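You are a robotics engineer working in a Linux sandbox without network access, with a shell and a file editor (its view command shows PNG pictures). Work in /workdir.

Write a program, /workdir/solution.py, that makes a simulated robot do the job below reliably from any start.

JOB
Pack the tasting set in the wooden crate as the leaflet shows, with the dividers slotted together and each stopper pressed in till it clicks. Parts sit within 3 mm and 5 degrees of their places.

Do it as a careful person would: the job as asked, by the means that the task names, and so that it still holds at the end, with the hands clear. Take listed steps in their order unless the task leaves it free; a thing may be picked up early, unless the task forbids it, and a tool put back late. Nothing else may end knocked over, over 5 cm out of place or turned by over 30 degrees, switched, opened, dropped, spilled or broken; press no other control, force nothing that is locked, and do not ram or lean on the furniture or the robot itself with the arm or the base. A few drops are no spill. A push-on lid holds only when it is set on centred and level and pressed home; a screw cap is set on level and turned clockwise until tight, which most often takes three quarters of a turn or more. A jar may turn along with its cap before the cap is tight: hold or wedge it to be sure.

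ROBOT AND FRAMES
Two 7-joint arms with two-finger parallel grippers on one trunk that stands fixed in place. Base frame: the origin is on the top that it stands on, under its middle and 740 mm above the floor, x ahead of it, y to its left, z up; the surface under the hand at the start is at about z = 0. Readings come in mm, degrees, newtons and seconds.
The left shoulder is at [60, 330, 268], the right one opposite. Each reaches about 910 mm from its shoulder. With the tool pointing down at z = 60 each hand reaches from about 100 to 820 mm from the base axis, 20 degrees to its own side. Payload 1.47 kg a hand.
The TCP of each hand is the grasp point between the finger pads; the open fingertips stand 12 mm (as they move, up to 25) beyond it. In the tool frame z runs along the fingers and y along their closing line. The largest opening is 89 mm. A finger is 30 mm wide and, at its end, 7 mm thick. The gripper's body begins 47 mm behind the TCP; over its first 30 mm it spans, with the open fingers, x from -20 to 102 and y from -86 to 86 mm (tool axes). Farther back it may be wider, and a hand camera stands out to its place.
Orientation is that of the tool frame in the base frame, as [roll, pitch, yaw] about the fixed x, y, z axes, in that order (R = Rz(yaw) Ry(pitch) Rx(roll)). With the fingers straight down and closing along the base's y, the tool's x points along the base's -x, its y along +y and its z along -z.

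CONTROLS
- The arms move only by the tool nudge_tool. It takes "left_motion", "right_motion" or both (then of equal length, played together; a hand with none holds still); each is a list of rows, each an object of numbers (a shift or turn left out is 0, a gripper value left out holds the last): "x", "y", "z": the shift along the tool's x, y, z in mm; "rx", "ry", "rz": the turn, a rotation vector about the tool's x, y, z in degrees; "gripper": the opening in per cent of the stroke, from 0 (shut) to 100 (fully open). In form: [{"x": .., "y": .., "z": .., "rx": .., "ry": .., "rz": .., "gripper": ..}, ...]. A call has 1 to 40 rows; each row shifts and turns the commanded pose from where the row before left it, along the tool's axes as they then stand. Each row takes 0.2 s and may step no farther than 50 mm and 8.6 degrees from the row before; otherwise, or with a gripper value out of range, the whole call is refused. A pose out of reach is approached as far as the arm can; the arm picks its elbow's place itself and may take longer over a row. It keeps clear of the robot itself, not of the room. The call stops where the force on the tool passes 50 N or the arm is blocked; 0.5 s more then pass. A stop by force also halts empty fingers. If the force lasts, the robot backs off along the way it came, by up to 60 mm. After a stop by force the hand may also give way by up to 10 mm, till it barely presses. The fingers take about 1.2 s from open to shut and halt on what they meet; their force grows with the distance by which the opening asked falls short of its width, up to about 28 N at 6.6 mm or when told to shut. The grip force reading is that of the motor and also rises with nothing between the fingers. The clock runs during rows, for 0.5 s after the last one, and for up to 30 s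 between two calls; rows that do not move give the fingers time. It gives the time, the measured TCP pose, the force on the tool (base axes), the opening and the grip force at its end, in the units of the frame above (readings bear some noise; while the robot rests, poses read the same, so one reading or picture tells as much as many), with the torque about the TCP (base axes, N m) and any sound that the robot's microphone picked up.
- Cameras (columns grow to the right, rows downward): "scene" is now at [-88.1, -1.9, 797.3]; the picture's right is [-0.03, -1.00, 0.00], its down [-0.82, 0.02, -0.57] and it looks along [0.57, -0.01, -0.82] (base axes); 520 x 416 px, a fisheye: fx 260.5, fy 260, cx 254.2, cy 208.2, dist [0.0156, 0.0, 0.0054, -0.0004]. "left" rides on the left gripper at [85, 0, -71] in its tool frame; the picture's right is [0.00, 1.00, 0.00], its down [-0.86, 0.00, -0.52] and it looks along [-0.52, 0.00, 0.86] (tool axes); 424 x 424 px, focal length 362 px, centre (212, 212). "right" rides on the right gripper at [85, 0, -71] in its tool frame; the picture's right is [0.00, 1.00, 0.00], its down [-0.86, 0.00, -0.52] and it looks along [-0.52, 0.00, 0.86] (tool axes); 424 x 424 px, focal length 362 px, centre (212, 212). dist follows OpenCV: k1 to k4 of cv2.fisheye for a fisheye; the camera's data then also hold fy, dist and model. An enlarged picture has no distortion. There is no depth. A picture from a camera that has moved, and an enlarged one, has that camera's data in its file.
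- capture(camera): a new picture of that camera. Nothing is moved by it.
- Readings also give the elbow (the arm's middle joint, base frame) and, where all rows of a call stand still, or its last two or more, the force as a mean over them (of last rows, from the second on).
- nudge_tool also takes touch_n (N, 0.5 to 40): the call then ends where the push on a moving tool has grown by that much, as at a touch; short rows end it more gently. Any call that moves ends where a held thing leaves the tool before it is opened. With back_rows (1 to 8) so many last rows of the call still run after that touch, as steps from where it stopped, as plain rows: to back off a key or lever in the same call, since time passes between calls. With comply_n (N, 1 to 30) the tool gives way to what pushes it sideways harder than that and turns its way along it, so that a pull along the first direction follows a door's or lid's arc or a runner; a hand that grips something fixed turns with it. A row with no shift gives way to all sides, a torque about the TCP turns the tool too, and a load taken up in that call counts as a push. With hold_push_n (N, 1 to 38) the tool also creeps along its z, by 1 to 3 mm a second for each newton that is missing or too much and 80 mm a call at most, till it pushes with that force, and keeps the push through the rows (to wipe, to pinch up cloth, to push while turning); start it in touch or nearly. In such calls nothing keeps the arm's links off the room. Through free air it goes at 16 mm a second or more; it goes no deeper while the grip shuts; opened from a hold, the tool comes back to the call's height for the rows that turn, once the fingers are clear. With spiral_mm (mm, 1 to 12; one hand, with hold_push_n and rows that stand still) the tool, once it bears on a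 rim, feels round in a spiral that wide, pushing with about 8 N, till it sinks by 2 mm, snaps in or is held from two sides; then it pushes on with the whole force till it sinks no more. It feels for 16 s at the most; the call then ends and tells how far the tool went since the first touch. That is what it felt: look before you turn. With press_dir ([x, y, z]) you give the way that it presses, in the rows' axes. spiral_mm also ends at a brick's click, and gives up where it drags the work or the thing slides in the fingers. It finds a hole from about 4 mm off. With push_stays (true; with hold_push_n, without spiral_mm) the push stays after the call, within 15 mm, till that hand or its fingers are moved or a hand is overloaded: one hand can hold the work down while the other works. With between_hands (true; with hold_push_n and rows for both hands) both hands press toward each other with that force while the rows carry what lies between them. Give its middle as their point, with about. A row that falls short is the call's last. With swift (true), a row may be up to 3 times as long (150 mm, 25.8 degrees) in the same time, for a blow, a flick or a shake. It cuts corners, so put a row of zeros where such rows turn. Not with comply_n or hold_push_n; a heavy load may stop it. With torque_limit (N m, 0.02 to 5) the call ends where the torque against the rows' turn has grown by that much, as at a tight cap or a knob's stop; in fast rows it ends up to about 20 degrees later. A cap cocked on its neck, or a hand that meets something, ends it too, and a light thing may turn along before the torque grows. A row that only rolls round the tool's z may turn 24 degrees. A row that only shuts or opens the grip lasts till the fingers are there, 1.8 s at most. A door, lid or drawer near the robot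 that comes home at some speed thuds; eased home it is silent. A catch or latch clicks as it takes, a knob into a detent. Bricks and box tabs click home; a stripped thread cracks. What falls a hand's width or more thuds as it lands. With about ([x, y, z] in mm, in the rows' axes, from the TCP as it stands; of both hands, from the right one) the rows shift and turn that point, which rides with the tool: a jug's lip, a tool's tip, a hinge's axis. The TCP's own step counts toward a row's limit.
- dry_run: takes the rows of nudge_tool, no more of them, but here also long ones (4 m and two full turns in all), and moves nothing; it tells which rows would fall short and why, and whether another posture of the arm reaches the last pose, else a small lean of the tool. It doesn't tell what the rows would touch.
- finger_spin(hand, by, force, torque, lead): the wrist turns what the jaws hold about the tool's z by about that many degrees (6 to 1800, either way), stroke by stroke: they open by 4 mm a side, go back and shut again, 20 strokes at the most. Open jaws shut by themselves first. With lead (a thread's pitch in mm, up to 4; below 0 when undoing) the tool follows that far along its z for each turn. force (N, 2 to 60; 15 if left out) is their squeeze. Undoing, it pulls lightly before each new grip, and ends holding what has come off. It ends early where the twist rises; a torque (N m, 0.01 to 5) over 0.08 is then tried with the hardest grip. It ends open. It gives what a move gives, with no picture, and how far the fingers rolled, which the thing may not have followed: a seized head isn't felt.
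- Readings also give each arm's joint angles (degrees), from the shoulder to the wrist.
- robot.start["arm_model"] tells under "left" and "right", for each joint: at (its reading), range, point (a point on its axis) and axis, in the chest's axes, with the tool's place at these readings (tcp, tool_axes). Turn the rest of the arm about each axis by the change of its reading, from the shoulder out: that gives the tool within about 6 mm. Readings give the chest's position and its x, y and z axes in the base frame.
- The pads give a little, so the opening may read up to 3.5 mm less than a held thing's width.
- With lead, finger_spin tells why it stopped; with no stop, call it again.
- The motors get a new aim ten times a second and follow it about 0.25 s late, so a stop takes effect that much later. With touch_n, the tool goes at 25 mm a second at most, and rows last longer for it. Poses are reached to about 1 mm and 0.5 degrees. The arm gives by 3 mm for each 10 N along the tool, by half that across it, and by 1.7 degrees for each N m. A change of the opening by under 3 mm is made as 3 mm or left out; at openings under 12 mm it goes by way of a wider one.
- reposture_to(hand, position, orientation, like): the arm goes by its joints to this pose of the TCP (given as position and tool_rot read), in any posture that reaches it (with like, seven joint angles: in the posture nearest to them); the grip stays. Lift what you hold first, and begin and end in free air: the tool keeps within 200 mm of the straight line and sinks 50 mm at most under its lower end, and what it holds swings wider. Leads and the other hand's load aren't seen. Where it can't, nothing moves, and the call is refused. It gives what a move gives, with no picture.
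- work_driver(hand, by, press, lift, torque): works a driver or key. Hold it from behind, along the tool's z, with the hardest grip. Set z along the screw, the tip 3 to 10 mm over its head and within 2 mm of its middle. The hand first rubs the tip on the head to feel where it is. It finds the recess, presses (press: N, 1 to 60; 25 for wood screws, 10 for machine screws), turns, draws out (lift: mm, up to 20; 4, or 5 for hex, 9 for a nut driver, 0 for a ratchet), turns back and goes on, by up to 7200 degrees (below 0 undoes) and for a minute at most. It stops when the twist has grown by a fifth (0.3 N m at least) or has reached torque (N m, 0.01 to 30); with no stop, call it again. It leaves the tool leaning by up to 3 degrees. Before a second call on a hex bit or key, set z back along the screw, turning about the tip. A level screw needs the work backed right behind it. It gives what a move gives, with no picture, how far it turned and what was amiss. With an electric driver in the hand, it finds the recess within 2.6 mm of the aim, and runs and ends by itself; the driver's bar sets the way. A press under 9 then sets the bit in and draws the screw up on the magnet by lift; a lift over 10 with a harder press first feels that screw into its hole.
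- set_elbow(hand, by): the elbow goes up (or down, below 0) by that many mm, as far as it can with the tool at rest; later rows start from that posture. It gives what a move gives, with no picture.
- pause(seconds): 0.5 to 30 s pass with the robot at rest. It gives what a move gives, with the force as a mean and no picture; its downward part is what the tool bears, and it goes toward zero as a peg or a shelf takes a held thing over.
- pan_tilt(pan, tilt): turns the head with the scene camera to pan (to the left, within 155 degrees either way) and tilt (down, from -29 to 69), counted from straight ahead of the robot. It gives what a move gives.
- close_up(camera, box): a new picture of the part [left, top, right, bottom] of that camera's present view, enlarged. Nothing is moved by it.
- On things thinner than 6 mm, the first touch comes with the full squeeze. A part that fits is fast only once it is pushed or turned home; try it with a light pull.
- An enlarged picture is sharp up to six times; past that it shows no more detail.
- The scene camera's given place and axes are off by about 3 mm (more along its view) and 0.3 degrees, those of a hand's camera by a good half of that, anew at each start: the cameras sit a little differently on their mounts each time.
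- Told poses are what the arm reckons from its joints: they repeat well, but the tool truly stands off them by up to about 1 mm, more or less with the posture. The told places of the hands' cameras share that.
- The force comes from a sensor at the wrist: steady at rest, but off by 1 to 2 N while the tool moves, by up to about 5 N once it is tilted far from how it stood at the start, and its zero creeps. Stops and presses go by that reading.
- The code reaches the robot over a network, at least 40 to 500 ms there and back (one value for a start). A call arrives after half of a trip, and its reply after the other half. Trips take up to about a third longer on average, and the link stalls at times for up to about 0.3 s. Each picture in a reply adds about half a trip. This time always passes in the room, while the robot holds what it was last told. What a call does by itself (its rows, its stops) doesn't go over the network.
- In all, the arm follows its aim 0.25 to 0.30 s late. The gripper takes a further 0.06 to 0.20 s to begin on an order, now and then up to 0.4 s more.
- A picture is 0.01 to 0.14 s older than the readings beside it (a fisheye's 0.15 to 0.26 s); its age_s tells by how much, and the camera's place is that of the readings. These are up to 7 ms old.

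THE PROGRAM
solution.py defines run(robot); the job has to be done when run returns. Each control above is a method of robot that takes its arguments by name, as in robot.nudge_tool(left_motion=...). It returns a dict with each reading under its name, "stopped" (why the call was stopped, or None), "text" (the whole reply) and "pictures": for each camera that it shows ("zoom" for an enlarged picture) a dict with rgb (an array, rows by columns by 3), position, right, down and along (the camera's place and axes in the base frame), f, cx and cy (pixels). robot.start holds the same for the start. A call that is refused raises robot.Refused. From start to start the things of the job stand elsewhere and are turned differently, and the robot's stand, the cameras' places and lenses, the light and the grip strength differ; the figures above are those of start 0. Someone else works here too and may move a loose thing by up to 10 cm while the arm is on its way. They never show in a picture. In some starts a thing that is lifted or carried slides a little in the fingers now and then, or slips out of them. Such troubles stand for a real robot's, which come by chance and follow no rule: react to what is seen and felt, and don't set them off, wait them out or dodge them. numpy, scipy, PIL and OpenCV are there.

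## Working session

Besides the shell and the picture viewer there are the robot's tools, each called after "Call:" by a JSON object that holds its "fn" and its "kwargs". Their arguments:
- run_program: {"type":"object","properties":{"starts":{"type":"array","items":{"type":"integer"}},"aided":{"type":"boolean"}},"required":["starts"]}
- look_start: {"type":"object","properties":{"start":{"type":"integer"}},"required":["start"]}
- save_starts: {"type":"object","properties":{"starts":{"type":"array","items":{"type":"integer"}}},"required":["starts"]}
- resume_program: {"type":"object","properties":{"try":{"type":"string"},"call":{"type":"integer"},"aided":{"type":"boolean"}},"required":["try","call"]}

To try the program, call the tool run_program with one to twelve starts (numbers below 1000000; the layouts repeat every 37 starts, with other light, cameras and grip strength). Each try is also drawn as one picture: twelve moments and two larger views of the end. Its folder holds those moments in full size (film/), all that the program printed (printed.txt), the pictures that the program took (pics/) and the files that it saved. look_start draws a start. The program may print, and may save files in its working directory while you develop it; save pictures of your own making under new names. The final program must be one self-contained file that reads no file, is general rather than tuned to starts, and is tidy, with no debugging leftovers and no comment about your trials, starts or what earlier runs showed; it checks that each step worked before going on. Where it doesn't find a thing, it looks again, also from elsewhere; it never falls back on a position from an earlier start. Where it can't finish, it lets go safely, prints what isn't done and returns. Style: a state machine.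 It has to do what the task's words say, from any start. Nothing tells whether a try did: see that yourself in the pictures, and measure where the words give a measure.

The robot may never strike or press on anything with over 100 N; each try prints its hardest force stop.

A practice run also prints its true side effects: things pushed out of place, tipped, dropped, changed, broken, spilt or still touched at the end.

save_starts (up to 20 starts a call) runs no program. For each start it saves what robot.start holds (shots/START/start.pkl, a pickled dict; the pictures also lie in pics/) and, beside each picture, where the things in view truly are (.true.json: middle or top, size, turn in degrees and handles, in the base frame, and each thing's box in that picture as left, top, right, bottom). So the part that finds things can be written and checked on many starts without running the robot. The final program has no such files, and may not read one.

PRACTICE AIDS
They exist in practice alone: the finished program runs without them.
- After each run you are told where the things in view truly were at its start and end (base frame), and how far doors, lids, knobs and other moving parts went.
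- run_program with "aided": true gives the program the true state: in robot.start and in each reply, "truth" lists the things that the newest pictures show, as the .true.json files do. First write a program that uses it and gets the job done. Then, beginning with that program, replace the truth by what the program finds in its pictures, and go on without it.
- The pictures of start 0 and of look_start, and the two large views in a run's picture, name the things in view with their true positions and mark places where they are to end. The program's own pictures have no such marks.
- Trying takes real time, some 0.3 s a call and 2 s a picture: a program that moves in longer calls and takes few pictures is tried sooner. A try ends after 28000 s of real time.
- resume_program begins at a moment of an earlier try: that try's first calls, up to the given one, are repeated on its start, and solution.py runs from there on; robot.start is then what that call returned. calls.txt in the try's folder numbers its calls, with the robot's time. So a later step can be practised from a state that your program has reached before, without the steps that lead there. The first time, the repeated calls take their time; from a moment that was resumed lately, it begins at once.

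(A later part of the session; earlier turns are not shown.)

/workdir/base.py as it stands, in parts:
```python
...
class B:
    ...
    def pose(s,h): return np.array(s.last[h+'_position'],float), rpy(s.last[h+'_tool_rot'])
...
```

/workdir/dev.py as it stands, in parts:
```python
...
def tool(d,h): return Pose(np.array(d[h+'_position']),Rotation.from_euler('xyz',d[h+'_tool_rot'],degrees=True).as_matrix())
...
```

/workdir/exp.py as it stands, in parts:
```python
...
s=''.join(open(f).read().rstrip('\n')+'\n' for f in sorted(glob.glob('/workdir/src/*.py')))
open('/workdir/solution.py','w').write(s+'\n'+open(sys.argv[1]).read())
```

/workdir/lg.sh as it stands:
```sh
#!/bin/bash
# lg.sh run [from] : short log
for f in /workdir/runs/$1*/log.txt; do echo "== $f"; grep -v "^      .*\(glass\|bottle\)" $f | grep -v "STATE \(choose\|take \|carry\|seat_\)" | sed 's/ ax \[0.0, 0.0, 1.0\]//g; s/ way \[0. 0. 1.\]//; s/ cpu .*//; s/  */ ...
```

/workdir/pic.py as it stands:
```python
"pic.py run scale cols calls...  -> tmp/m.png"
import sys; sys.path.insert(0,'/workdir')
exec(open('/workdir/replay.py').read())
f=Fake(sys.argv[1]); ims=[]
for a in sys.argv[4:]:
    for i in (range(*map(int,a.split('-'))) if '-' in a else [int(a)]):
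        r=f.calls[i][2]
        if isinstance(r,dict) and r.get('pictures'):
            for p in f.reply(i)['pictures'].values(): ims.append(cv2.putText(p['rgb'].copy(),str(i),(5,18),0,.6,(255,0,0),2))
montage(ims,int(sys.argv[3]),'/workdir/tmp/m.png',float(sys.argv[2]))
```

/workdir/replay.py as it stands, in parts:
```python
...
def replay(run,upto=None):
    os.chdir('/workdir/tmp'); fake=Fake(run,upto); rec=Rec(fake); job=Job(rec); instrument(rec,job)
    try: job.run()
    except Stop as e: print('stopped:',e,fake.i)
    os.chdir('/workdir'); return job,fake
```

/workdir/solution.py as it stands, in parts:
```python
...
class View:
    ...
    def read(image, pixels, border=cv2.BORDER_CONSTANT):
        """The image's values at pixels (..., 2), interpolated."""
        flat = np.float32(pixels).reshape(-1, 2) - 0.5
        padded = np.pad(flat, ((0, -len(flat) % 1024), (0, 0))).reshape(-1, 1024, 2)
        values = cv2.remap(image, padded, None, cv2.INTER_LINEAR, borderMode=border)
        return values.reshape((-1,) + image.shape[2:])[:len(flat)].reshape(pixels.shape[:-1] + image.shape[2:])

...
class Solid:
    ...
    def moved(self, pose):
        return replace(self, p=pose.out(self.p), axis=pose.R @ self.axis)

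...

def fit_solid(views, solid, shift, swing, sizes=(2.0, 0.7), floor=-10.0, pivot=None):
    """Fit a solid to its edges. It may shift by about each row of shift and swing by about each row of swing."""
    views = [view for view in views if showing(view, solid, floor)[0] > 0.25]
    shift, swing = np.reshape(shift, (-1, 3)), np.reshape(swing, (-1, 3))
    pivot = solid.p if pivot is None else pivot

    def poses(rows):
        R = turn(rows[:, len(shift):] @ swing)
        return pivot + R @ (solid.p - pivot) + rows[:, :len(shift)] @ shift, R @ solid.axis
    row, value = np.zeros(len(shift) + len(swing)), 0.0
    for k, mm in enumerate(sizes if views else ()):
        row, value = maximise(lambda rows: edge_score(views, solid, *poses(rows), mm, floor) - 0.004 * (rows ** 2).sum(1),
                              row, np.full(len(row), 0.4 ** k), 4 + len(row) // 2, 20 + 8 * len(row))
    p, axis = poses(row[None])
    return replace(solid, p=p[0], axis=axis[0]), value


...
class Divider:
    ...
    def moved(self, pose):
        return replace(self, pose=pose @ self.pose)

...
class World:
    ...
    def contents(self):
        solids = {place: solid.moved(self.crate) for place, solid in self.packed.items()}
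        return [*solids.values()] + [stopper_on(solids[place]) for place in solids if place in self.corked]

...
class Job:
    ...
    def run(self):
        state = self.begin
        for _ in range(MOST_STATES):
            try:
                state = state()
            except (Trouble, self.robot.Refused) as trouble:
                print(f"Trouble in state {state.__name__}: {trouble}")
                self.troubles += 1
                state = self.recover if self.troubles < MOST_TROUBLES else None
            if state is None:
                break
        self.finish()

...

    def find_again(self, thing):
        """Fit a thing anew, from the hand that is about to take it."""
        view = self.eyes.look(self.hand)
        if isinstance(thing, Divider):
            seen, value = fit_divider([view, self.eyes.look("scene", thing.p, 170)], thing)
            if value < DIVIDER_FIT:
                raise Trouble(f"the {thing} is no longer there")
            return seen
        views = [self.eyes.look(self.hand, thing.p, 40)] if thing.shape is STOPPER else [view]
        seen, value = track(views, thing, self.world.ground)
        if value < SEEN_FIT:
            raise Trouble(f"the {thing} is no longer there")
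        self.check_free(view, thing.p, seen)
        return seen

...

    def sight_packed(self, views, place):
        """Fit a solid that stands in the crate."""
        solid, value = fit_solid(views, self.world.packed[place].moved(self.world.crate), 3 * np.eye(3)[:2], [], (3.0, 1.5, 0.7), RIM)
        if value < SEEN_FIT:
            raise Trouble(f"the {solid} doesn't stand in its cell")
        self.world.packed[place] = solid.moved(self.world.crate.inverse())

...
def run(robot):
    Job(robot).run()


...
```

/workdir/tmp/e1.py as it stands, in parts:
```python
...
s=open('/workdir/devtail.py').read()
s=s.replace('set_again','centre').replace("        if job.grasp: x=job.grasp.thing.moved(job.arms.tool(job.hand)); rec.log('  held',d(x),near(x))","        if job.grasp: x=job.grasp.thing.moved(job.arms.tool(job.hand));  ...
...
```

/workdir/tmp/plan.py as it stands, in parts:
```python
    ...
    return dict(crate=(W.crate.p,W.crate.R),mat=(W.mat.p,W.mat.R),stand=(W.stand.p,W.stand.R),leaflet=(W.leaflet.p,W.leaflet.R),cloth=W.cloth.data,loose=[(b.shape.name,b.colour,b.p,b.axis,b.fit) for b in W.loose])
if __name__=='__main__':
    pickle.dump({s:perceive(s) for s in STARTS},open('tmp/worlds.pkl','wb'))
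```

View /workdir/runs/023_start2/film.png

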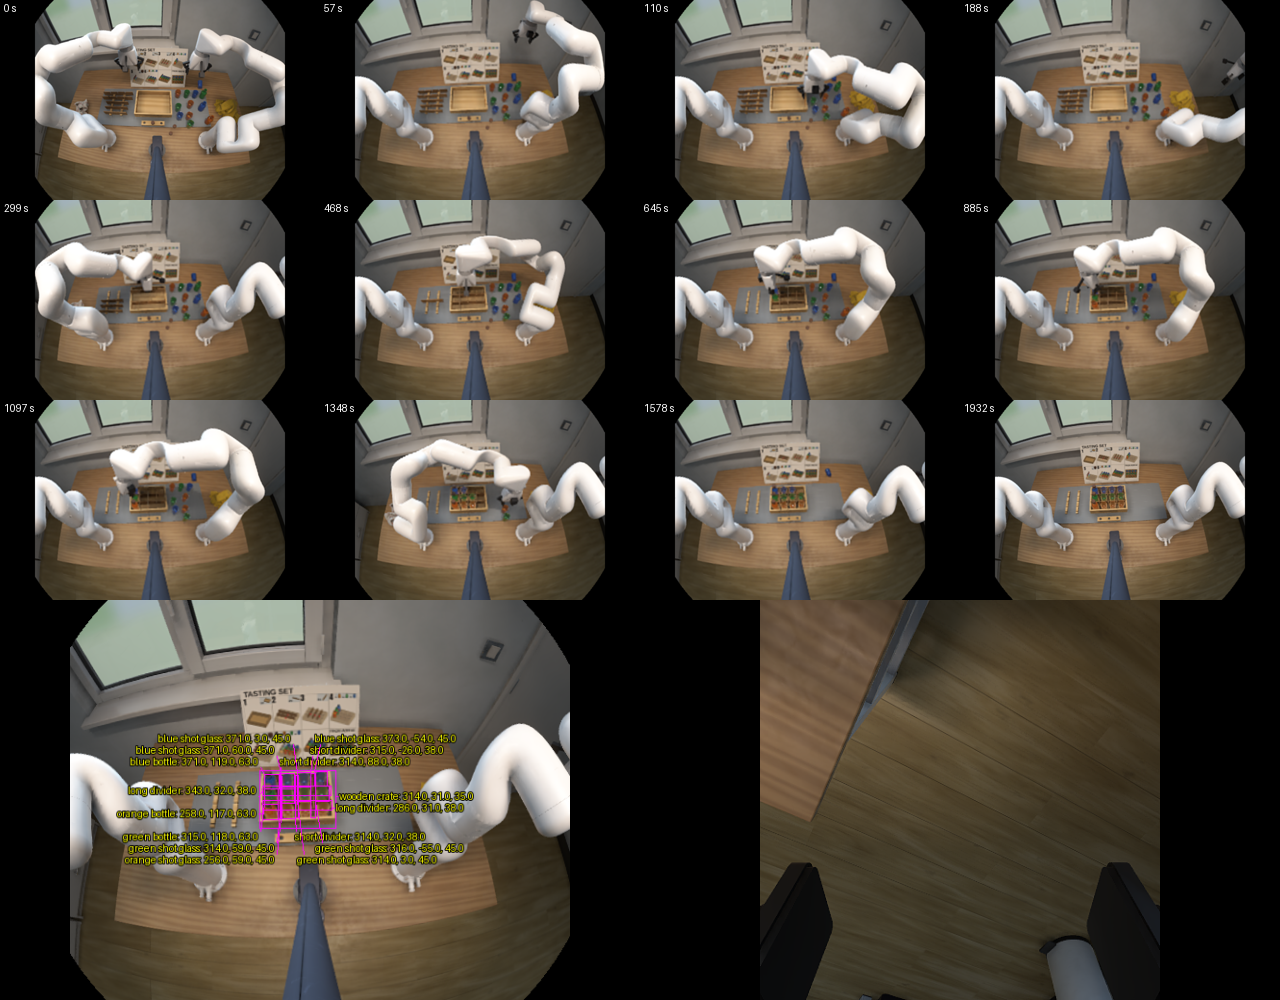

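```bash
cd /workdir; F='  *div \|held \|drift\| mat \|find_crate\|crate survey\| shift \|fit sight_grasp\| gap [0-9.]*$'; W=150 ./lg.sh 023_start0 | grep -v "$F" | tail -22;  W=150 ./lg.sh 023_start1 | grep -v "$F" | sed -n 28,75p
```

```text
924/1611 fit press_stopper stopper [373.5 215.2 110. ] moved [-0.8 -0.3 0. ] 0deg q0.40 
930/1622 lower 0.2 xy [0.4 0.4] F [-0.8, 1.2, 0.5]
937/1628 ['heard: snap']
941/1634 plan stopper [137.3 57.1 13.4] ax [0.0, -0.0, 1.0] right b0 w24 c0/1/0 lean 0/0 to stopper [316.6 214.7 120. ]
947/1640 fit track stopper [136.6 56.7 13.4] ax [0.0, -0.0, 1.0] moved [-0.7 -0.3 0. ] 0deg q0.64 
963/1657 offset green bottle [-0.4 2.7] q0.58 err [ 2.2 0.5 -0.5] tilt 0
969/1667 lower 12.9 xy [0.3 0.2] F [-0.4, 1.1, 0.4]
979/1674 offset green bottle [-0.6 3.2] q0.54 err [ 2.8 1.1 -0.5] tilt 0
983/1681 lower 12.8 xy [ 0.4 -0.2] F [-0.5, 1.1, 0.4]
992/1687 offset green bottle [0. 3.8] q0.50 err [ 3.2 0.3 -0.5] tilt 0
997/1696 lower 12.9 xy [0.1 0.3] F [-0.5, 1.0, 0.6]
1008/1704 offset green bottle [-0.5 3.1] q0.56 err [ 2.6 0.6 -0.5] tilt 0
1011/1712 lower 1.6 xy [0.1 1. ] F [-0.9, 1.0, 0.6]
1014/1716 STATE press_stopper
1022/1721 fit press_stopper stopper [314.4 214.2 110. ] moved [-4.4 -1.4 0. ] 0deg q0.33 
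1028/1732 lower 0.7 xy [0.2 0.6] F [-0.2, 1.0, 0.3]
1035/1739 ['heard: snap']
1039/1745 STATE centre
1039/1745 plan green bottle [318.8 215.5 62.5] right b0 w23 c0/0/0 lean 0/0 to green bottle [315.7 215.1 62.5]
1045/1748 TROUBLE centre the green bottle doesn't stand in its cell
1045/1748 STATE recover
1052/1764 REPOSTURE right
230/477 lower 5.3 xy [0.3 1. ] F [0.0, -0.6, 0.3]
234/484 STATE tamp_divider
243/501 lower 0.1 xy [0.1 0.1] F [0.3, -0.5, 0.2]
245/504 plan short divider [325.5 289.3 9. ] yaw -90.0 left b0 w3 c0/13/5 lean 0/0 to short divider [365.9 29.7 63. ] yaw -0.1
275/563 lower 3.3 xy [ 0.3 -0.5] F [0.0, 0.1, 0.4]
279/570 STATE tamp_divider
288/586 lower 0.7 xy [ 0.7 -0.1] F [0.1, 0.3, 1.3]
291/590 plan short divider [365.6 289.6 9. ] yaw -89.9 left b0 w3 c0/10/0 lean 0/0 to short divider [366. -26.8 63. ] yaw -0.1
311/617 crate sight_crate [366.3 29.2] -90.1 q0.64 [array([365., 30.])]
316/632 lower 5.5 xy [0.2 0.5] F [0.3, 0.4, 0.5]
319/637 STATE tamp_divider
328/653 lower 0.7 xy [-0.1 0.5] F [0.3, 0.4, 0.8]
330/656 plan orange bottle [ 274. -310.6 56.5] right b-15 w23 c1/5/5 lean 15/15 to orange bottle [309.2 114.8 63.5]
336/671 REPOSTURE left
342/680 fit track orange bottle [ 273.9 -311.1 56.5] moved [-0.1 -0.4 0. ] 0deg q0.48 err [-0.1 -0.1 -0.5] tilt 0
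359/711 lower -0.1 xy [-0.2 0.4] F [-0.6, -0.2, -0.5]
364/716 crate sight_crate [366.3 29.6] -90.1 q0.68 [array([365., 30.])]
364/716 offset orange bottle [-0.7 0.8] q0.52 err [ 1.7 -0.4 -0.5] tilt 0
364/716 plan blue bottle [ 382.7 -351.7 56.5] right b0 w23 c0/4/4 lean 0/0 to blue bottle [422.8 114.6 63.5]
369/724 fit track blue bottle [ 382.9 -352.9 56.5] moved [ 0.2 -1.2 0. ] 0deg q0.43 err [-0.1 -0.9 -0.5] tilt 0
385/749 crate sight_crate [366.3 29.7] -90.1 q0.68 [array([365., 30.])]
388/757 lower -0.1 xy [ 0.1 -0.4] F [0.0, -0.1, 0.6]
395/765 crate sight_crate [366.3 29.7] -90.1 q0.68 [array([365., 30.])]
395/765 crate sight_crate [365.9 29. ] -90.1 q0.62 [array([365., 30.])]
395/765 offset blue bottle [ 0.3 -0.1] q0.72 err [-0.1 -1.8 -0.5] tilt 0
395/765 plan green bottle [ 471.7 -353.8 56.5] right b0 w23 c0/1/3 lean 0/0 to green bottle [366. 114.5 63.5]
401/773 fit track green bottle [ 472.1 -355.4 56.5] moved [ 0.4 -1.6 0. ] 0deg q0.47 err [ 0.1 -1.4 -0.5] tilt 0
420/806 lower 0.3 xy [-0.3 0.1] F [-0.4, -0.1, 0.2]
426/813 crate sight_crate [366.3 29.7] -90.1 q0.68 [array([365., 30.])]
426/813 offset green bottle [ 0.3 -0.8] q0.69 err [ 0.9 -0.2 -0.5] tilt 0
426/813 plan stopper [ 220.1 -100.8 21. ] right b0 w24 c0/6/1 lean 0/0 to stopper [422.6 114.7 120. ]
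433/821 fit track stopper [ 219.3 -100.3 21. ] moved [-0.8 0.5 0. ] 0deg q0.61 
449/842 crate sight_crate [366.3 29.7] -90.1 q0.68 [array([365., 30.])]
449/842 offset blue bottle [ 0. -0.1] q0.72 err [-0.4 -0.9 -0.5] tilt 0
453/853 lower 0.2 xy [0.5 0.2] F [-0.5, -0.2, 0.8]
457/860 STATE press_stopper
462/864 crate sight_crate [366.3 29.7] -90.1 q0.68 [array([365., 30.])]
463/864 fit press_stopper stopper [422.7 114.3 110. ] moved [ 0. -0.4 0. ] 0deg q0.18 
463/864 TROUBLE press_stopper the stopper isn't on its bottle
463/864 STATE recover
464/867 STATE survey
469/880 REPOSTURE right
504/938 STATE take_stock
504/938 identify 8 views; unseen [] 
 stopper [517.8 144.1 11.2] ax [-1.0, -0.01, 0.09] q0.26 
520/977 identify 11 views; unseen [] 
 stopper [337.3 143. 71.8] ax [0.18, -0.97, 0.13] q0.24 
538/1015 identify 14 views; unseen [] 
```

```bash
cd /workdir; F='  *div \|held \|drift\| mat \|find_crate\|crate survey\| shift \|fit sight_grasp\| gap [0-9.]*$\|fit track\|STATE\|REPOSTURE'; W=150 ./lg.sh 023_start2 | grep -v "$F" | sed -n 28,190p
```

```text
 stopper [111.7 -85. 12. ] q0.39 
 stopper [ 156.1 -110.2 22.7] ax [-0.01, 0.04, 1.0] q0.57 
 stopper [177.1 29.9 24. ] q0.62 
129/214 rack ['short divider [314.8 289.8 9. ] yaw -89.9', 'short divider [274.8 289.8 9. ] yaw -89.9', 'short divider [234.9 290.2 9. ] yaw -89.9', '
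129/214 plan long divider [354.8 298.3 9. ] yaw -90.0 left b0 w3 c0/11/5 lean 0/0 to long divider [285.7 30.2 63. ] yaw -90.0
152/251 lower -0.1 xy [ 0.2 -0.4] F [0.2, 0.3, -0.1]
162/268 lower 0.5 xy [-0.6 -0.3] F [0.3, 0.0, -0.3]
165/272 plan long divider [394.9 298.4 9. ] yaw -90.1 left b0 w3 c0/7/1 lean 0/0 to long divider [342.9 30.3 63. ] yaw -89.9
190/308 lower 0.1 xy [ 0.1 -0.6] F [0.4, 0.5, 0.4]
203/328 lower 0.7 xy [ 0.3 -0.1] F [0.2, 0.7, 0.6]
205/330 plan short divider [234.9 290.2 9. ] yaw -89.9 left b0 w3 c0/9/8 lean 0/0 to short divider [314.5 87.1 63. ] yaw 0.1
229/364 crate sight_crate [315.7 28.2] -89.7 q0.62 [array([315., 30.])]
234/373 lower 42.4 xy [ 0.8 -0.3] F [2.6, 0.5, 0.4]
238/381 sink 0.4
250/398 lower 0.6 xy [-0.5 -0.5] F [0.5, 0.4, 1.0]
253/402 plan short divider [274.8 289.8 9. ] yaw -89.9 right b0 w3 c0/11/5 lean 0/0 to short divider [314.8 29.7 63. ] yaw 0.3
253/402 NO ROUTE [314.1 86.9 153.8] [-130. 750. 330.]
290/484 lower 0.5 xy [0. 0.3] F [-0.2, -0.1, 1.1]
303/508 lower 0.0 xy [0.8 0.3] F [-0.4, 0.0, 1.3]
305/510 plan short divider [314.8 289.8 9. ] yaw -89.9 right b0 w3 c0/11/1 lean 0/0 to short divider [314.2 -26.6 63. ] yaw 0.6
325/536 crate sight_crate [313.1 31.3] -89.5 q0.60 [array([314., 30.])]
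328/548 lower 0.2 xy [0.8 0.4] F [-0.8, 0.0, 0.3]
338/564 lower 0.1 xy [ 0.3 -0.9] F [-0.6, 0.1, 0.3]
341/568 plan blue bottle [ 290.6 -307.9 56.5] right b-15 w23 c1/4/4 lean 15/15 to blue bottle [369.4 116.9 63.5]
366/601 lower -0.0 xy [0.4 0.6] F [-0.8, -0.1, 0.3]
372/606 offset blue bottle [-0.5 0.1] q0.66 err [ 0.2 -0.2 -0.5] tilt 0
372/606 plan green bottle [ 393. -333.8 56.5] right b0 w23 c0/4/3 lean 0/0 to green bottle [313.1 116.8 63.5]
395/638 lower 0.1 xy [ 0.8 -0.1] F [-0.1, 0.2, 0.0]
402/644 offset green bottle [0.8 1.1] q0.73 err [ 0.5 -0.4 -0.5] tilt 0
402/644 plan orange bottle [ 188.2 -344.6 56.5] right b30 w23 c2/9/7 lean 30/30 to orange bottle [256.3 115.7 63.5]
425/676 crate sight_crate [311.3 28.7] -90.8 q0.36 [array([314., 30.])]
429/684 lower -0.2 xy [ 0.5 -0.1] F [-0.6, 0.7, 0.6]
435/690 crate sight_crate [312.4 30.5] -90.0 q0.35 [array([314., 30.])]
435/690 offset orange bottle [-0.6 0.4] q0.43 err [-1. 0.2 -0.5] tilt 0
435/690 plan stopper [177.1 29.9 24. ] right b0 w24 c0/7/3 lean 0/0 to stopper [369.6 117.6 120. ]
454/708 offset blue bottle [-1.3 -0.2] q0.69 err [-0.8 0.4 -0.5] tilt 0
458/716 lower 1.3 xy [0.4 0. ] F [-0.6, -0.4, 0.0]
468/724 fit press_stopper stopper [368.7 118.3 110. ] moved [-0.9 0.3 0. ] 0deg q0.35 
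474/735 lower 1.4 xy [-0.4 0.6] F [-0.3, -0.4, 0.1]
481/742 ['heard: snap']
484/747 plan stopper [ 156.1 -110.2 22.7] ax [-0.01, 0.04, 1.0] right b-15 w24 c0/5/4 lean 17/15 to stopper [313.9 115.1 120. ]
504/767 offset green bottle [-0.5 2. ] q0.63 err [-0.3 0.6 -0.5] tilt 0
509/777 lower 2.0 xy [-0.4 0.3] F [-0.4, -0.9, 0.3]
519/786 fit press_stopper stopper [312.2 116.7 110. ] moved [-2.7 -0.2 0. ] 0deg q0.26 
524/795 lower 1.3 xy [0.5 0.1] F [-0.8, 0.0, 0.0]
530/801 ['heard: snap']
533/806 plan green bottle [314.9 116.9 62.5] right b0 w23 c0/0/0 lean 0/0 to green bottle [312.9 116.4 62.5]
539/809 TROUBLE centre the green bottle doesn't stand in its cell
581/875 identify 8 views; unseen []
581/875 plan green bottle [314.3 117. 62.5] right b0 w23 c0/4/4 lean 0/0 to green bottle [312.3 116.5 62.5]
589/888 TROUBLE centre the green bottle doesn't stand in its cell
631/951 identify 8 views; unseen []
631/951 plan green bottle [314.5 117.1 62.5] right b0 w23 c0/4/4 lean 0/0 to green bottle [312.6 116.7 62.5]
639/962 TROUBLE centre the green bottle doesn't stand in its cell
679/1025 identify 8 views; unseen []
679/1025 plan stopper [110.1 -85.5 12. ] right b-15 w24 c0/6/5 lean 15/15 to stopper [255.8 116.6 120. ]
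705/1056 offset orange bottle [-0.2 1.9] q0.56 err [ 0.4 0.4 -0.5] tilt 0
711/1067 lower 0.1 xy [0.1 0.1] F [-0.5, -0.5, 0.3]
721/1076 fit press_stopper stopper [255. 115.7 110. ] moved [-2.9 -0.5 0. ] 0deg q0.35 
727/1086 lower 1.3 xy [0.4 0.6] F [-0.3, -0.2, 0.1]
733/1092 ['heard: snap']
737/1098 plan green glass [ 282.7 -135.8 39. ] right b0 w44 c0/1/4 lean 0/0 to green glass [313.8 59.7 46. ]
762/1128 lower 0.0 xy [0.1 0.4] F [-0.3, -0.2, -0.1]
767/1132 offset green glass [-0.2 1.1] q0.64 err [ 0.6 0.6 -0. ] tilt 0
767/1132 plan orange glass [ 393.8 -142.6 39. ] right b0 w44 c0/0/7 lean 0/0 to orange glass [256.5 58.8 46. ]
791/1164 lower 0.2 xy [ 0.2 -0.2] F [-0.4, -0.1, 0.4]
796/1168 offset orange glass [-1. -0.9] q0.42 err [-0.3 1. -0. ] tilt 0
796/1168 plan blue glass [ 219.8 -141.9 39. ] left b0 w44 c0/4/11 lean 0/0 to blue glass [370.6 60.4 46. ]
834/1227 lower -0.2 xy [ 0.3 -0.5] F [0.0, 0.7, 0.0]
839/1232 offset blue glass [0.2 0.1] q0.72 err [ 0.1 -0.1 0. ] tilt 0
839/1232 plan green glass [ 393.2 -206.6 39. ] right b0 w44 c0/4/5 lean 0/0 to green glass [314.4 2.8 46. ]
867/1279 lower -0.1 xy [0.7 1. ] F [-0.1, 0.4, 0.0]
873/1284 offset green glass [-0.3 0.4] q0.64 err [ 0.5 -0.2 -0. ] tilt 0
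873/1284 plan orange glass [ 307.7 -222.3 39. ] right b0 w44 c0/3/8 lean 0/0 to orange glass [257.1 1.9 46. ]
898/1318 lower 0.2 xy [0.4 0.6] F [-0.1, -0.2, 0.1]
904/1323 offset orange glass [-0.5 -0.5] q0.41 err [ 0.6 -56.2 0. ] tilt 0
904/1323 plan orange glass [ 219.4 -205.9 39. ] left b0 w44 c0/5/6 lean 0/0 to orange glass [257.8 -54.7 46. ]
936/1375 lower -0.3 xy [ 0.8 -0.7] F [0.2, 0.4, 0.0]
942/1380 offset orange glass [0.2 1.5] q0.42 err [ 2.5 -114.2 -0. ] tilt 0
942/1380 plan green glass [ 162.9 -207. 39. ] right b-30 w44 c1/8/7 lean 30/30 to green glass [ 485. -460. 31.]
974/1438 lower -0.1 xy [ 0.3 -0.2] F [0.0, -0.6, -0.3]
979/1444 plan blue glass [ 393.1 -270.2 39. ] right b0 w44 c0/4/9 lean 0/0 to blue glass [370.7 2.7 46. ]
1004/1474 lower -0.1 xy [-0.6 -0. ] F [0.1, -0.1, 0.0]
1009/1478 offset blue glass [ 0.1 -0.6] q0.73 err [-0.5 -0.1 0. ] tilt 0
1009/1478 plan green glass [ 485. -460. 30.] right b0 w44 c0/1/7 lean 0/0 to green glass [314.9 -54.8 46. ]
1029/1506 lower 0.1 xy [ 0.7 -0.3] F [0.2, -0.4, -0.1]
1034/1510 offset green glass [0.5 0.3] q0.66 err [-1. -0.1 0. ] tilt 0
1034/1510 plan blue glass [ 503.2 -336.1 19.9] ax [0.99, -0.13, 0.1] right b60 w42 c1/6/17 lean 24/60 to blue glass [ 500. -310. 31.]
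1056/1550 lower 0.3 xy [-0.4 -0.6] F [-2.1, 0.8, 1.3]
1060/1556 plan blue glass [ 500. -310. 30.] right b0 w44 c0/4/9 lean 0/0 to blue glass [371.8 -53.9 46. ]
1115/1634 identify 8 views; unseen [] 
1115/1634 plan blue glass [ 551.1 -299.9 19.3] ax [0.98, 0.19, 0.06] right b75 w42 c1/4/25 lean 12/75 to blue glass [ 500. -310. 31.]
1136/1672 lower -0.6 xy [ 0.4 -0.4] F [-2.7, 1.0, 1.0]
1139/1676 plan blue glass [ 500. -310. 30.] right b0 w44 c0/4/9 lean 0/0 to blue glass [371.2 -53.8 46. ]
1166/1710 lower -0.2 xy [ 0.4 -0. ] F [0.0, 0.0, -0.3]
1171/1714 offset blue glass [-0.1 0.4] q0.74 err [-0.7 -0. 0. ] tilt 0
1189/1743 TROUBLE review the blue bottle doesn't stand in its cell
1231/1807 identify 8 views; unseen []
1248/1833 TROUBLE review the blue bottle doesn't stand in its cell
1287/1894 identify 8 views; unseen []
1304/1919 TROUBLE review the blue bottle doesn't stand in its cell
```

```bash
cd /workdir; cat ov.py; python3 pic.py 023_start2 1.0 4 500-504 515-519 536-539 1175-1189; cp tmp/m.png tmp/m1.png; python3 pic.py 023_start1 1.0 4 460-463
```

```text
"helpers: mounts(run) -> Eyes-like; overlay"
import sys; sys.path.insert(0,'/workdir')
exec(open('/workdir/replay.py').read())
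def draw(view,solid,im,col,s):
    pts,n,l=outline_edges(view.pose.p,solid.shape,solid.p[None],solid.axis[None])
    for q,w in zip(view.project(pts[0]),l[0]):
        if w>0.2: cv2.circle(im,tuple(np.int32(q*s*4)),6,col,-1,cv2.LINE_AA,2)
def big(view,s): return cv2.resize(view.rgb,None,fx=s,fy=s,interpolation=cv2.INTER_CUBIC)
```

View /workdir/tmp/m1.png

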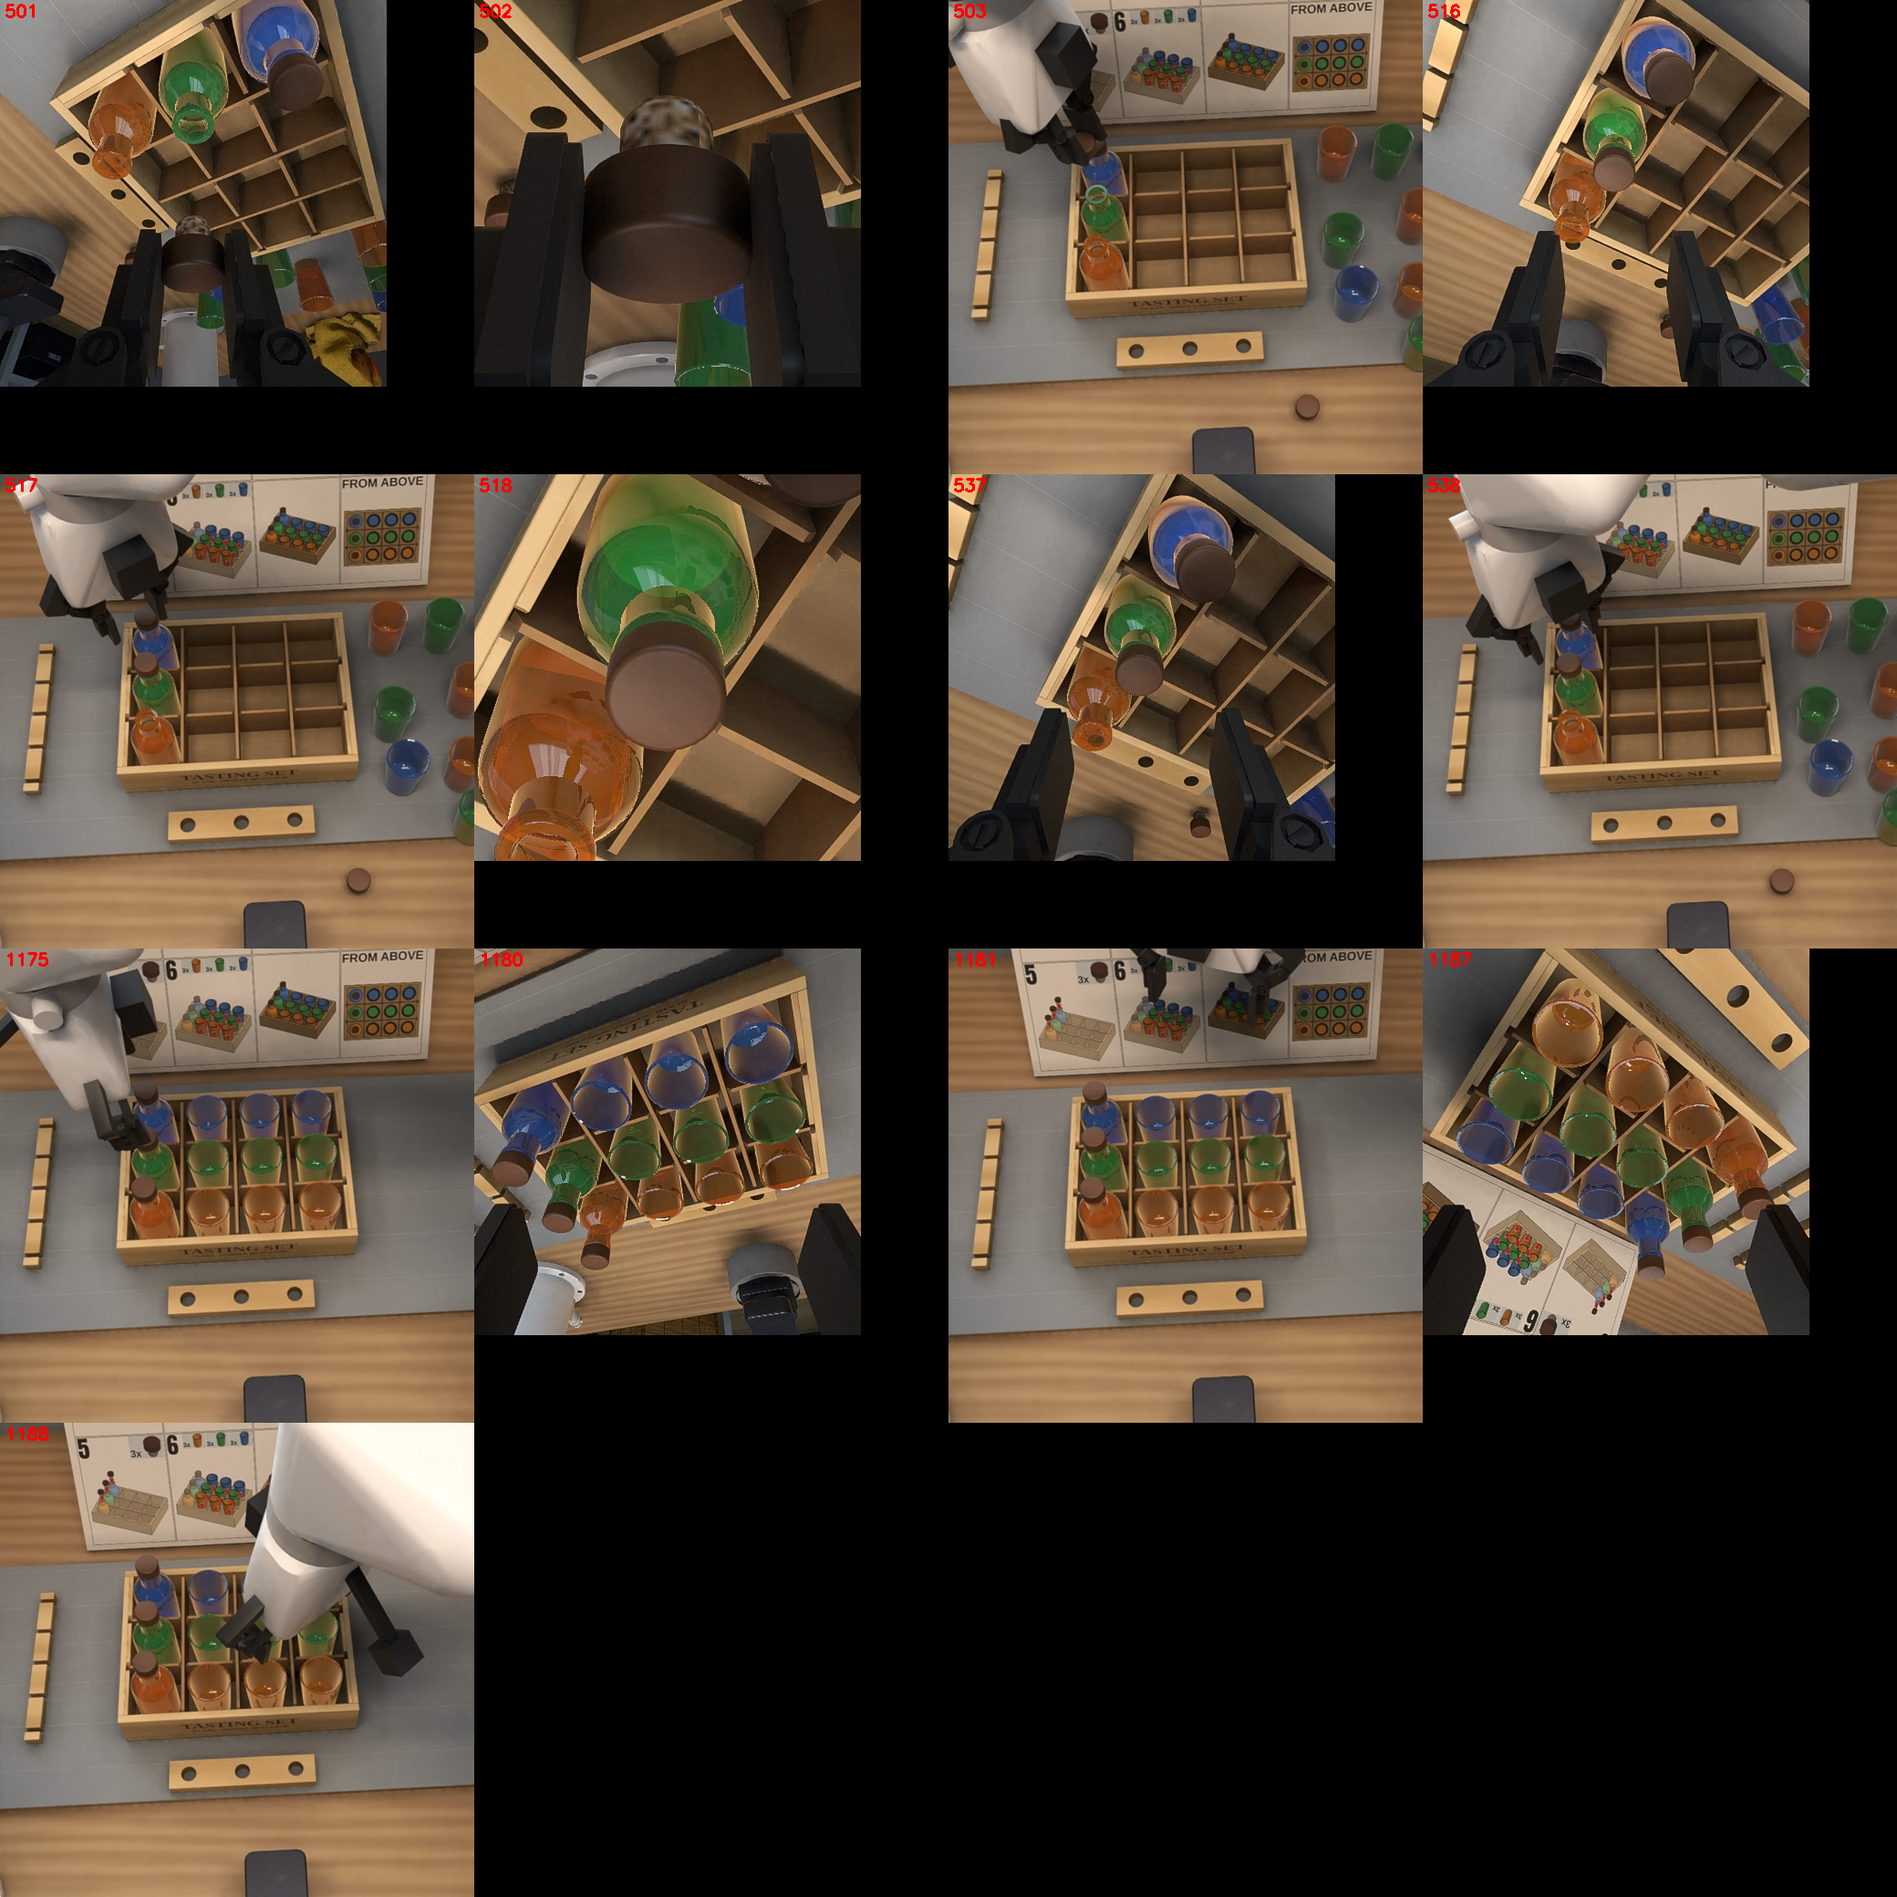

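```bash
cd /workdir; cat replay.py; python3 pic.py 023_start0 1.5 3 886-887 959-961 1019-1020
```

```text
"replay(run, upto): runs the present src against a recorded try; stops (raising Stop) at call number upto or where the calls diverge"
import sys,os,glob,pickle; sys.path.insert(0,'/workdir')
exec(open('/workdir/dev.py').read())
OPT=dict(replay=1); exec(open('/workdir/devtail.py').read())
class Stop(BaseException): pass
class Fake:
    class Refused(Exception): pass
    def __init__(s,run,upto=None):
        s.dir=glob.glob('/workdir/runs/%s*'%run)[0]; s.start,s.calls=pickle.load(open(s.dir+'/calls.pkl','rb')); s.i=0; s.upto=upto
        s.files=sorted((f for f in glob.glob(s.dir+'/pics/*.png') if not os.path.basename(f).startswith('000')),key=lambda f:int(os.path.basename(f).split('_')[0]))
        s.pic={}; k=0
        for i,(n,kw,r) in enumerate(s.calls):
            if isinstance(r,dict) and r.get('pictures'):
                for c in r['pictures']:
                    if k<len(s.files): s.pic[i,c]=s.files[k]
                    k+=1
    def reply(s,i):
        r=dict(s.calls[i][2])
        if r.get('pictures'): r['pictures']={c:dict(v,rgb=np.array(Image.open(s.pic[i,c]).convert('RGB'))) for c,v in r['pictures'].items()}
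        return r
    def __getattr__(s,name):
        def call(**kw):
            if s.i==s.upto or s.i>=len(s.calls): raise Stop('end')
            n,k,r=s.calls[s.i]
            if n!=name: raise Stop('diverged at %d: %s was %s'%(s.i,name,n))
            s.i+=1
            if isinstance(r,str): raise s.Refused(r)
            return s.reply(s.i-1)
        return call
def replay(run,upto=None):
    os.chdir('/workdir/tmp'); fake=Fake(run,upto); rec=Rec(fake); job=Job(rec); instrument(rec,job)
    try: job.run()
    except Stop as e: print('stopped:',e,fake.i)
    os.chdir('/workdir'); return job,fake
```

View /workdir/tmp/m.png

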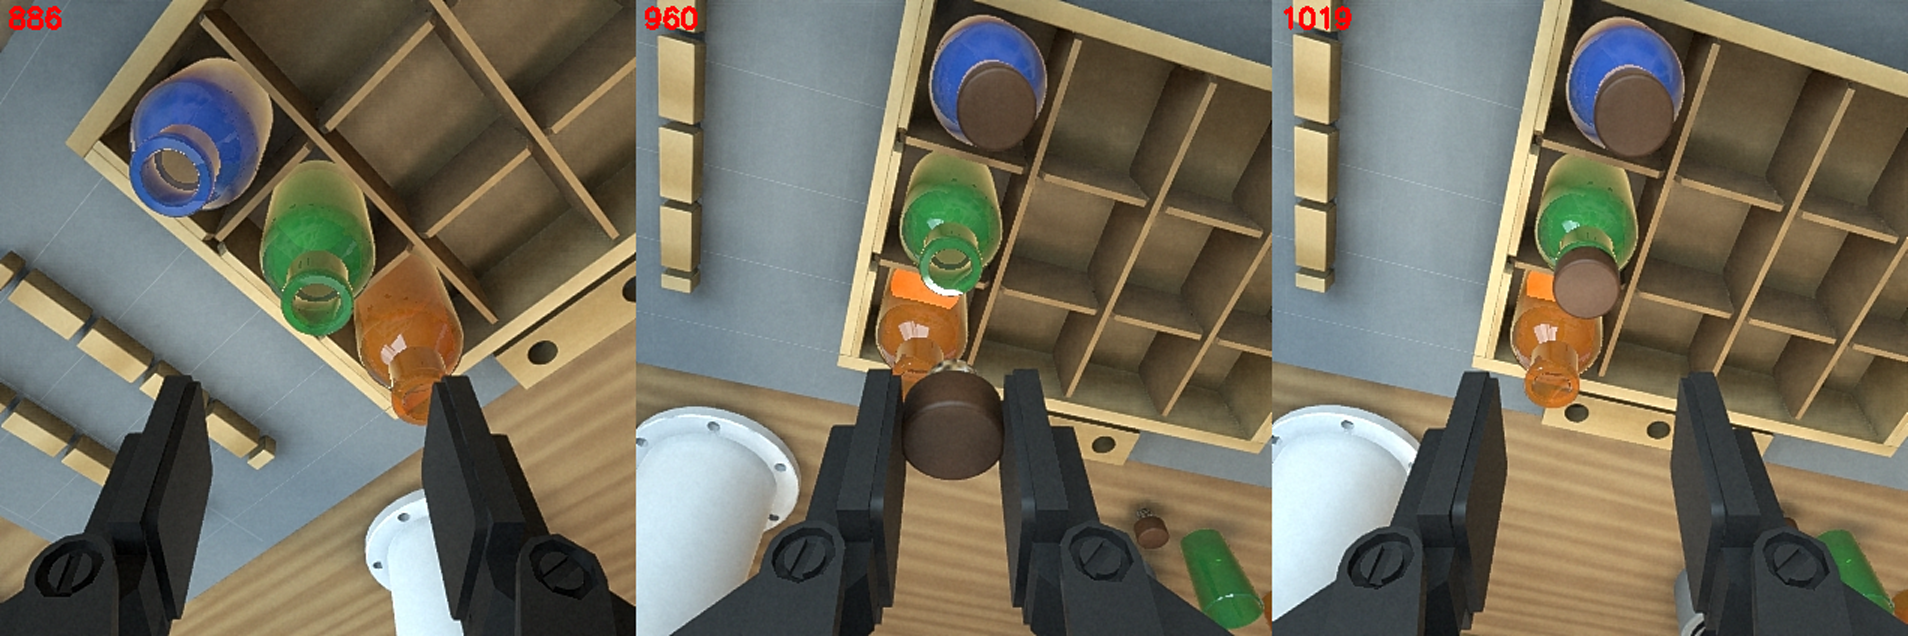

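```bash
cd /workdir; cat dev.py; cat > collect.py <<'EOF'
"collect.py run... : replays a try with its own solution.py and saves the cases of fits to tmp/cases_RUN.pkl"
import sys,os,glob,pickle; sys.path.insert(0,'/workdir')
from PIL import Image
src=open('/workdir/replay.py').read(); fake_src=src[src.index('class Stop'):src.index('def replay')]
def go(run):
    d=glob.glob('/workdir/runs/%s'%run)[0]
    G={'__name__':'__main__','glob':glob,'os':os,'Image':Image}
    exec(open(d+'/solution.py').read(),G); G['OPT']['replay']=1; exec(fake_src,G)
    os.makedirs('/workdir/tmp/rp_'+run,exist_ok=True); os.chdir('/workdir/tmp/rp_'+run)
    fake=G['Fake'](run); rec=G['Rec'](fake); job=G['Job'](rec); G['instrument'](rec,job); cases=[]
    V=lambda v:dict(rgb=v.rgb,cast=v.cast,p=v.pose.p,R=v.pose.R,f=v.f,centre=v.centre,fisheye=v.fisheye,free=(v.free>0.5))
    S=lambda s:(s.shape.name,s.colour,s.p,s.axis)
    f=G['fit_solid']
    def g(views,solid,*a,**k):
        fr=sys._getframe(1); c=fr.f_code.co_name; c2=fr.f_back.f_code.co_name
        if c in('sight_packed','press_stopper','sight_grasp') or c2=='find_again':
            if not(c=='sight_grasp' and cases and cases[-1]['i']==fake.i):
                w=job.world
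                cases.append(dict(run=run,i=fake.i,by=c,views=[V(v) for v in views],solid=S(solid),truth=rec.truth,contents=[S(s) for s in w.contents()],
                    loose=[S(s) for s in w.loose],held=job.grasp and S(job.grasp.thing.moved(job.arms.tool(job.hand))),crate=(w.crate.p,w.crate.R),tool=(job.arms.tool(job.hand).p,job.arms.tool(job.hand).R)))
        return f.orig(views,solid,*a,**k)
    G['fit_solid']=g
    try: job.run()
    except G['Stop'] as e: print('stopped',e)
    print(run,fake.i,len(fake.calls),len(cases)); pickle.dump(cases,open('/workdir/tmp/cases_%s.pkl'%run,'wb'))
for r in sys.argv[1:]: go(r)
EOF
(python3 collect.py 023_start0 023_start1 > tmp/c1.txt 2>&1 &  python3 collect.py 023_start2 023_start4 > tmp/c2.txt 2>&1; wait); tail -n 3 tmp/c1.txt tmp/c2.txt | cut -c1-200
```

```text
import sys,glob,time; sys.path.insert(0,'/workdir')
from tools import *
for _f in sorted(glob.glob('/workdir/src/*.py')): exec(compile(open(_f).read(),_f,'exec'))
np.set_printoptions(precision=1,suppress=True,linewidth=170)
def tool(d,h): return Pose(np.array(d[h+'_position']),Rotation.from_euler('xyz',d[h+'_tool_rot'],degrees=True).as_matrix())
def hide(v,st,own=None): hide_robot(v,{h:np.radians(st[h+'_joint angles']) for h in SIDE},{h:tool(st,h) for h in SIDE},{h:st[h+'_finger_gap'] for h in SIDE},own)
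MOUNT=Pose(CAMERA_AT,turn(np.radians([-24.39,-24.39,87.58])))
def dataset(s):
    r='009_start%d'%s; V={}
    for h,names in (('right','ABCD'),('left','RK')):
        C={n:P(r,n) for n in names}; cast=np.median([colour_cast(c['rgb']) for c in C.values()],0)
        vs=[View(c,cast) for c in C.values()]
        for v in vs: v.pose=MOUNT
        sh,q=calibrate_mount(vs)
        for n,v in zip(names,vs):
            v.pose=tool(C[n]['state'],h)@MOUNT.shifted(sh); hide(v,C[n]['state'],h); V[n]=v
    cast=colour_cast(P(r,'SR')['rgb'])
    for n in ('SL','SR'):
        c=P(r,n); V[n]=View(c,cast); hide(V[n],c['state'])
    return V
def draw(v,pts,col=(255,0,0),im=None,k=2):
    if im is None:
        im=cv2.resize(v.rgb,None,fx=k,fy=k,interpolation=cv2.INTER_CUBIC); fr=cv2.resize(v.free,None,fx=k,fy=k)<.5; im[fr]=im[fr]//2+np.uint8([60,0,60])
    for u in v.project(np.reshape(pts,(-1,3))):
        if abs(u).max()<1e4: cv2.circle(im,tuple((u*k).astype(int)),0 if k<2 else 1,col,-1)
    return im

_DS=None
def cached_dataset(s):
    global _DS
    if _DS is None: _DS=pickle.load(open('/workdir/tmp/ds.pkl','rb'))
    V={}
    for n,d in _DS[s].items():
        v=View(dict(rgb=d['rgb'],position=d['p'],right=d['R'][:,0],down=d['R'][:,1],along=d['R'][:,2],f=d['f'],cx=d['centre'][0],cy=d['centre'][1]),d['cast']); v.free=d['free'].copy(); V[n]=v
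    return V
==> tmp/c1.txt <==
Trouble in state carry: the blue bottle doesn't stand in its cell
Not done: orange glass not packed, orange glass not packed, orange glass not packed, green glass not packed, green glass not packed, green glass not packed, blue glass not packed, blue glass not packe
023_start1 747 747 41

==> tmp/c2.txt <==
Trouble in state take: it found no way there; nothing moved
Not done: orange bottle not packed, orange glass not packed, orange glass not packed, orange glass not packed, green glass not packed, green glass not packed, green glass not packed, blue glass not pa
023_start4 671 671 8
```

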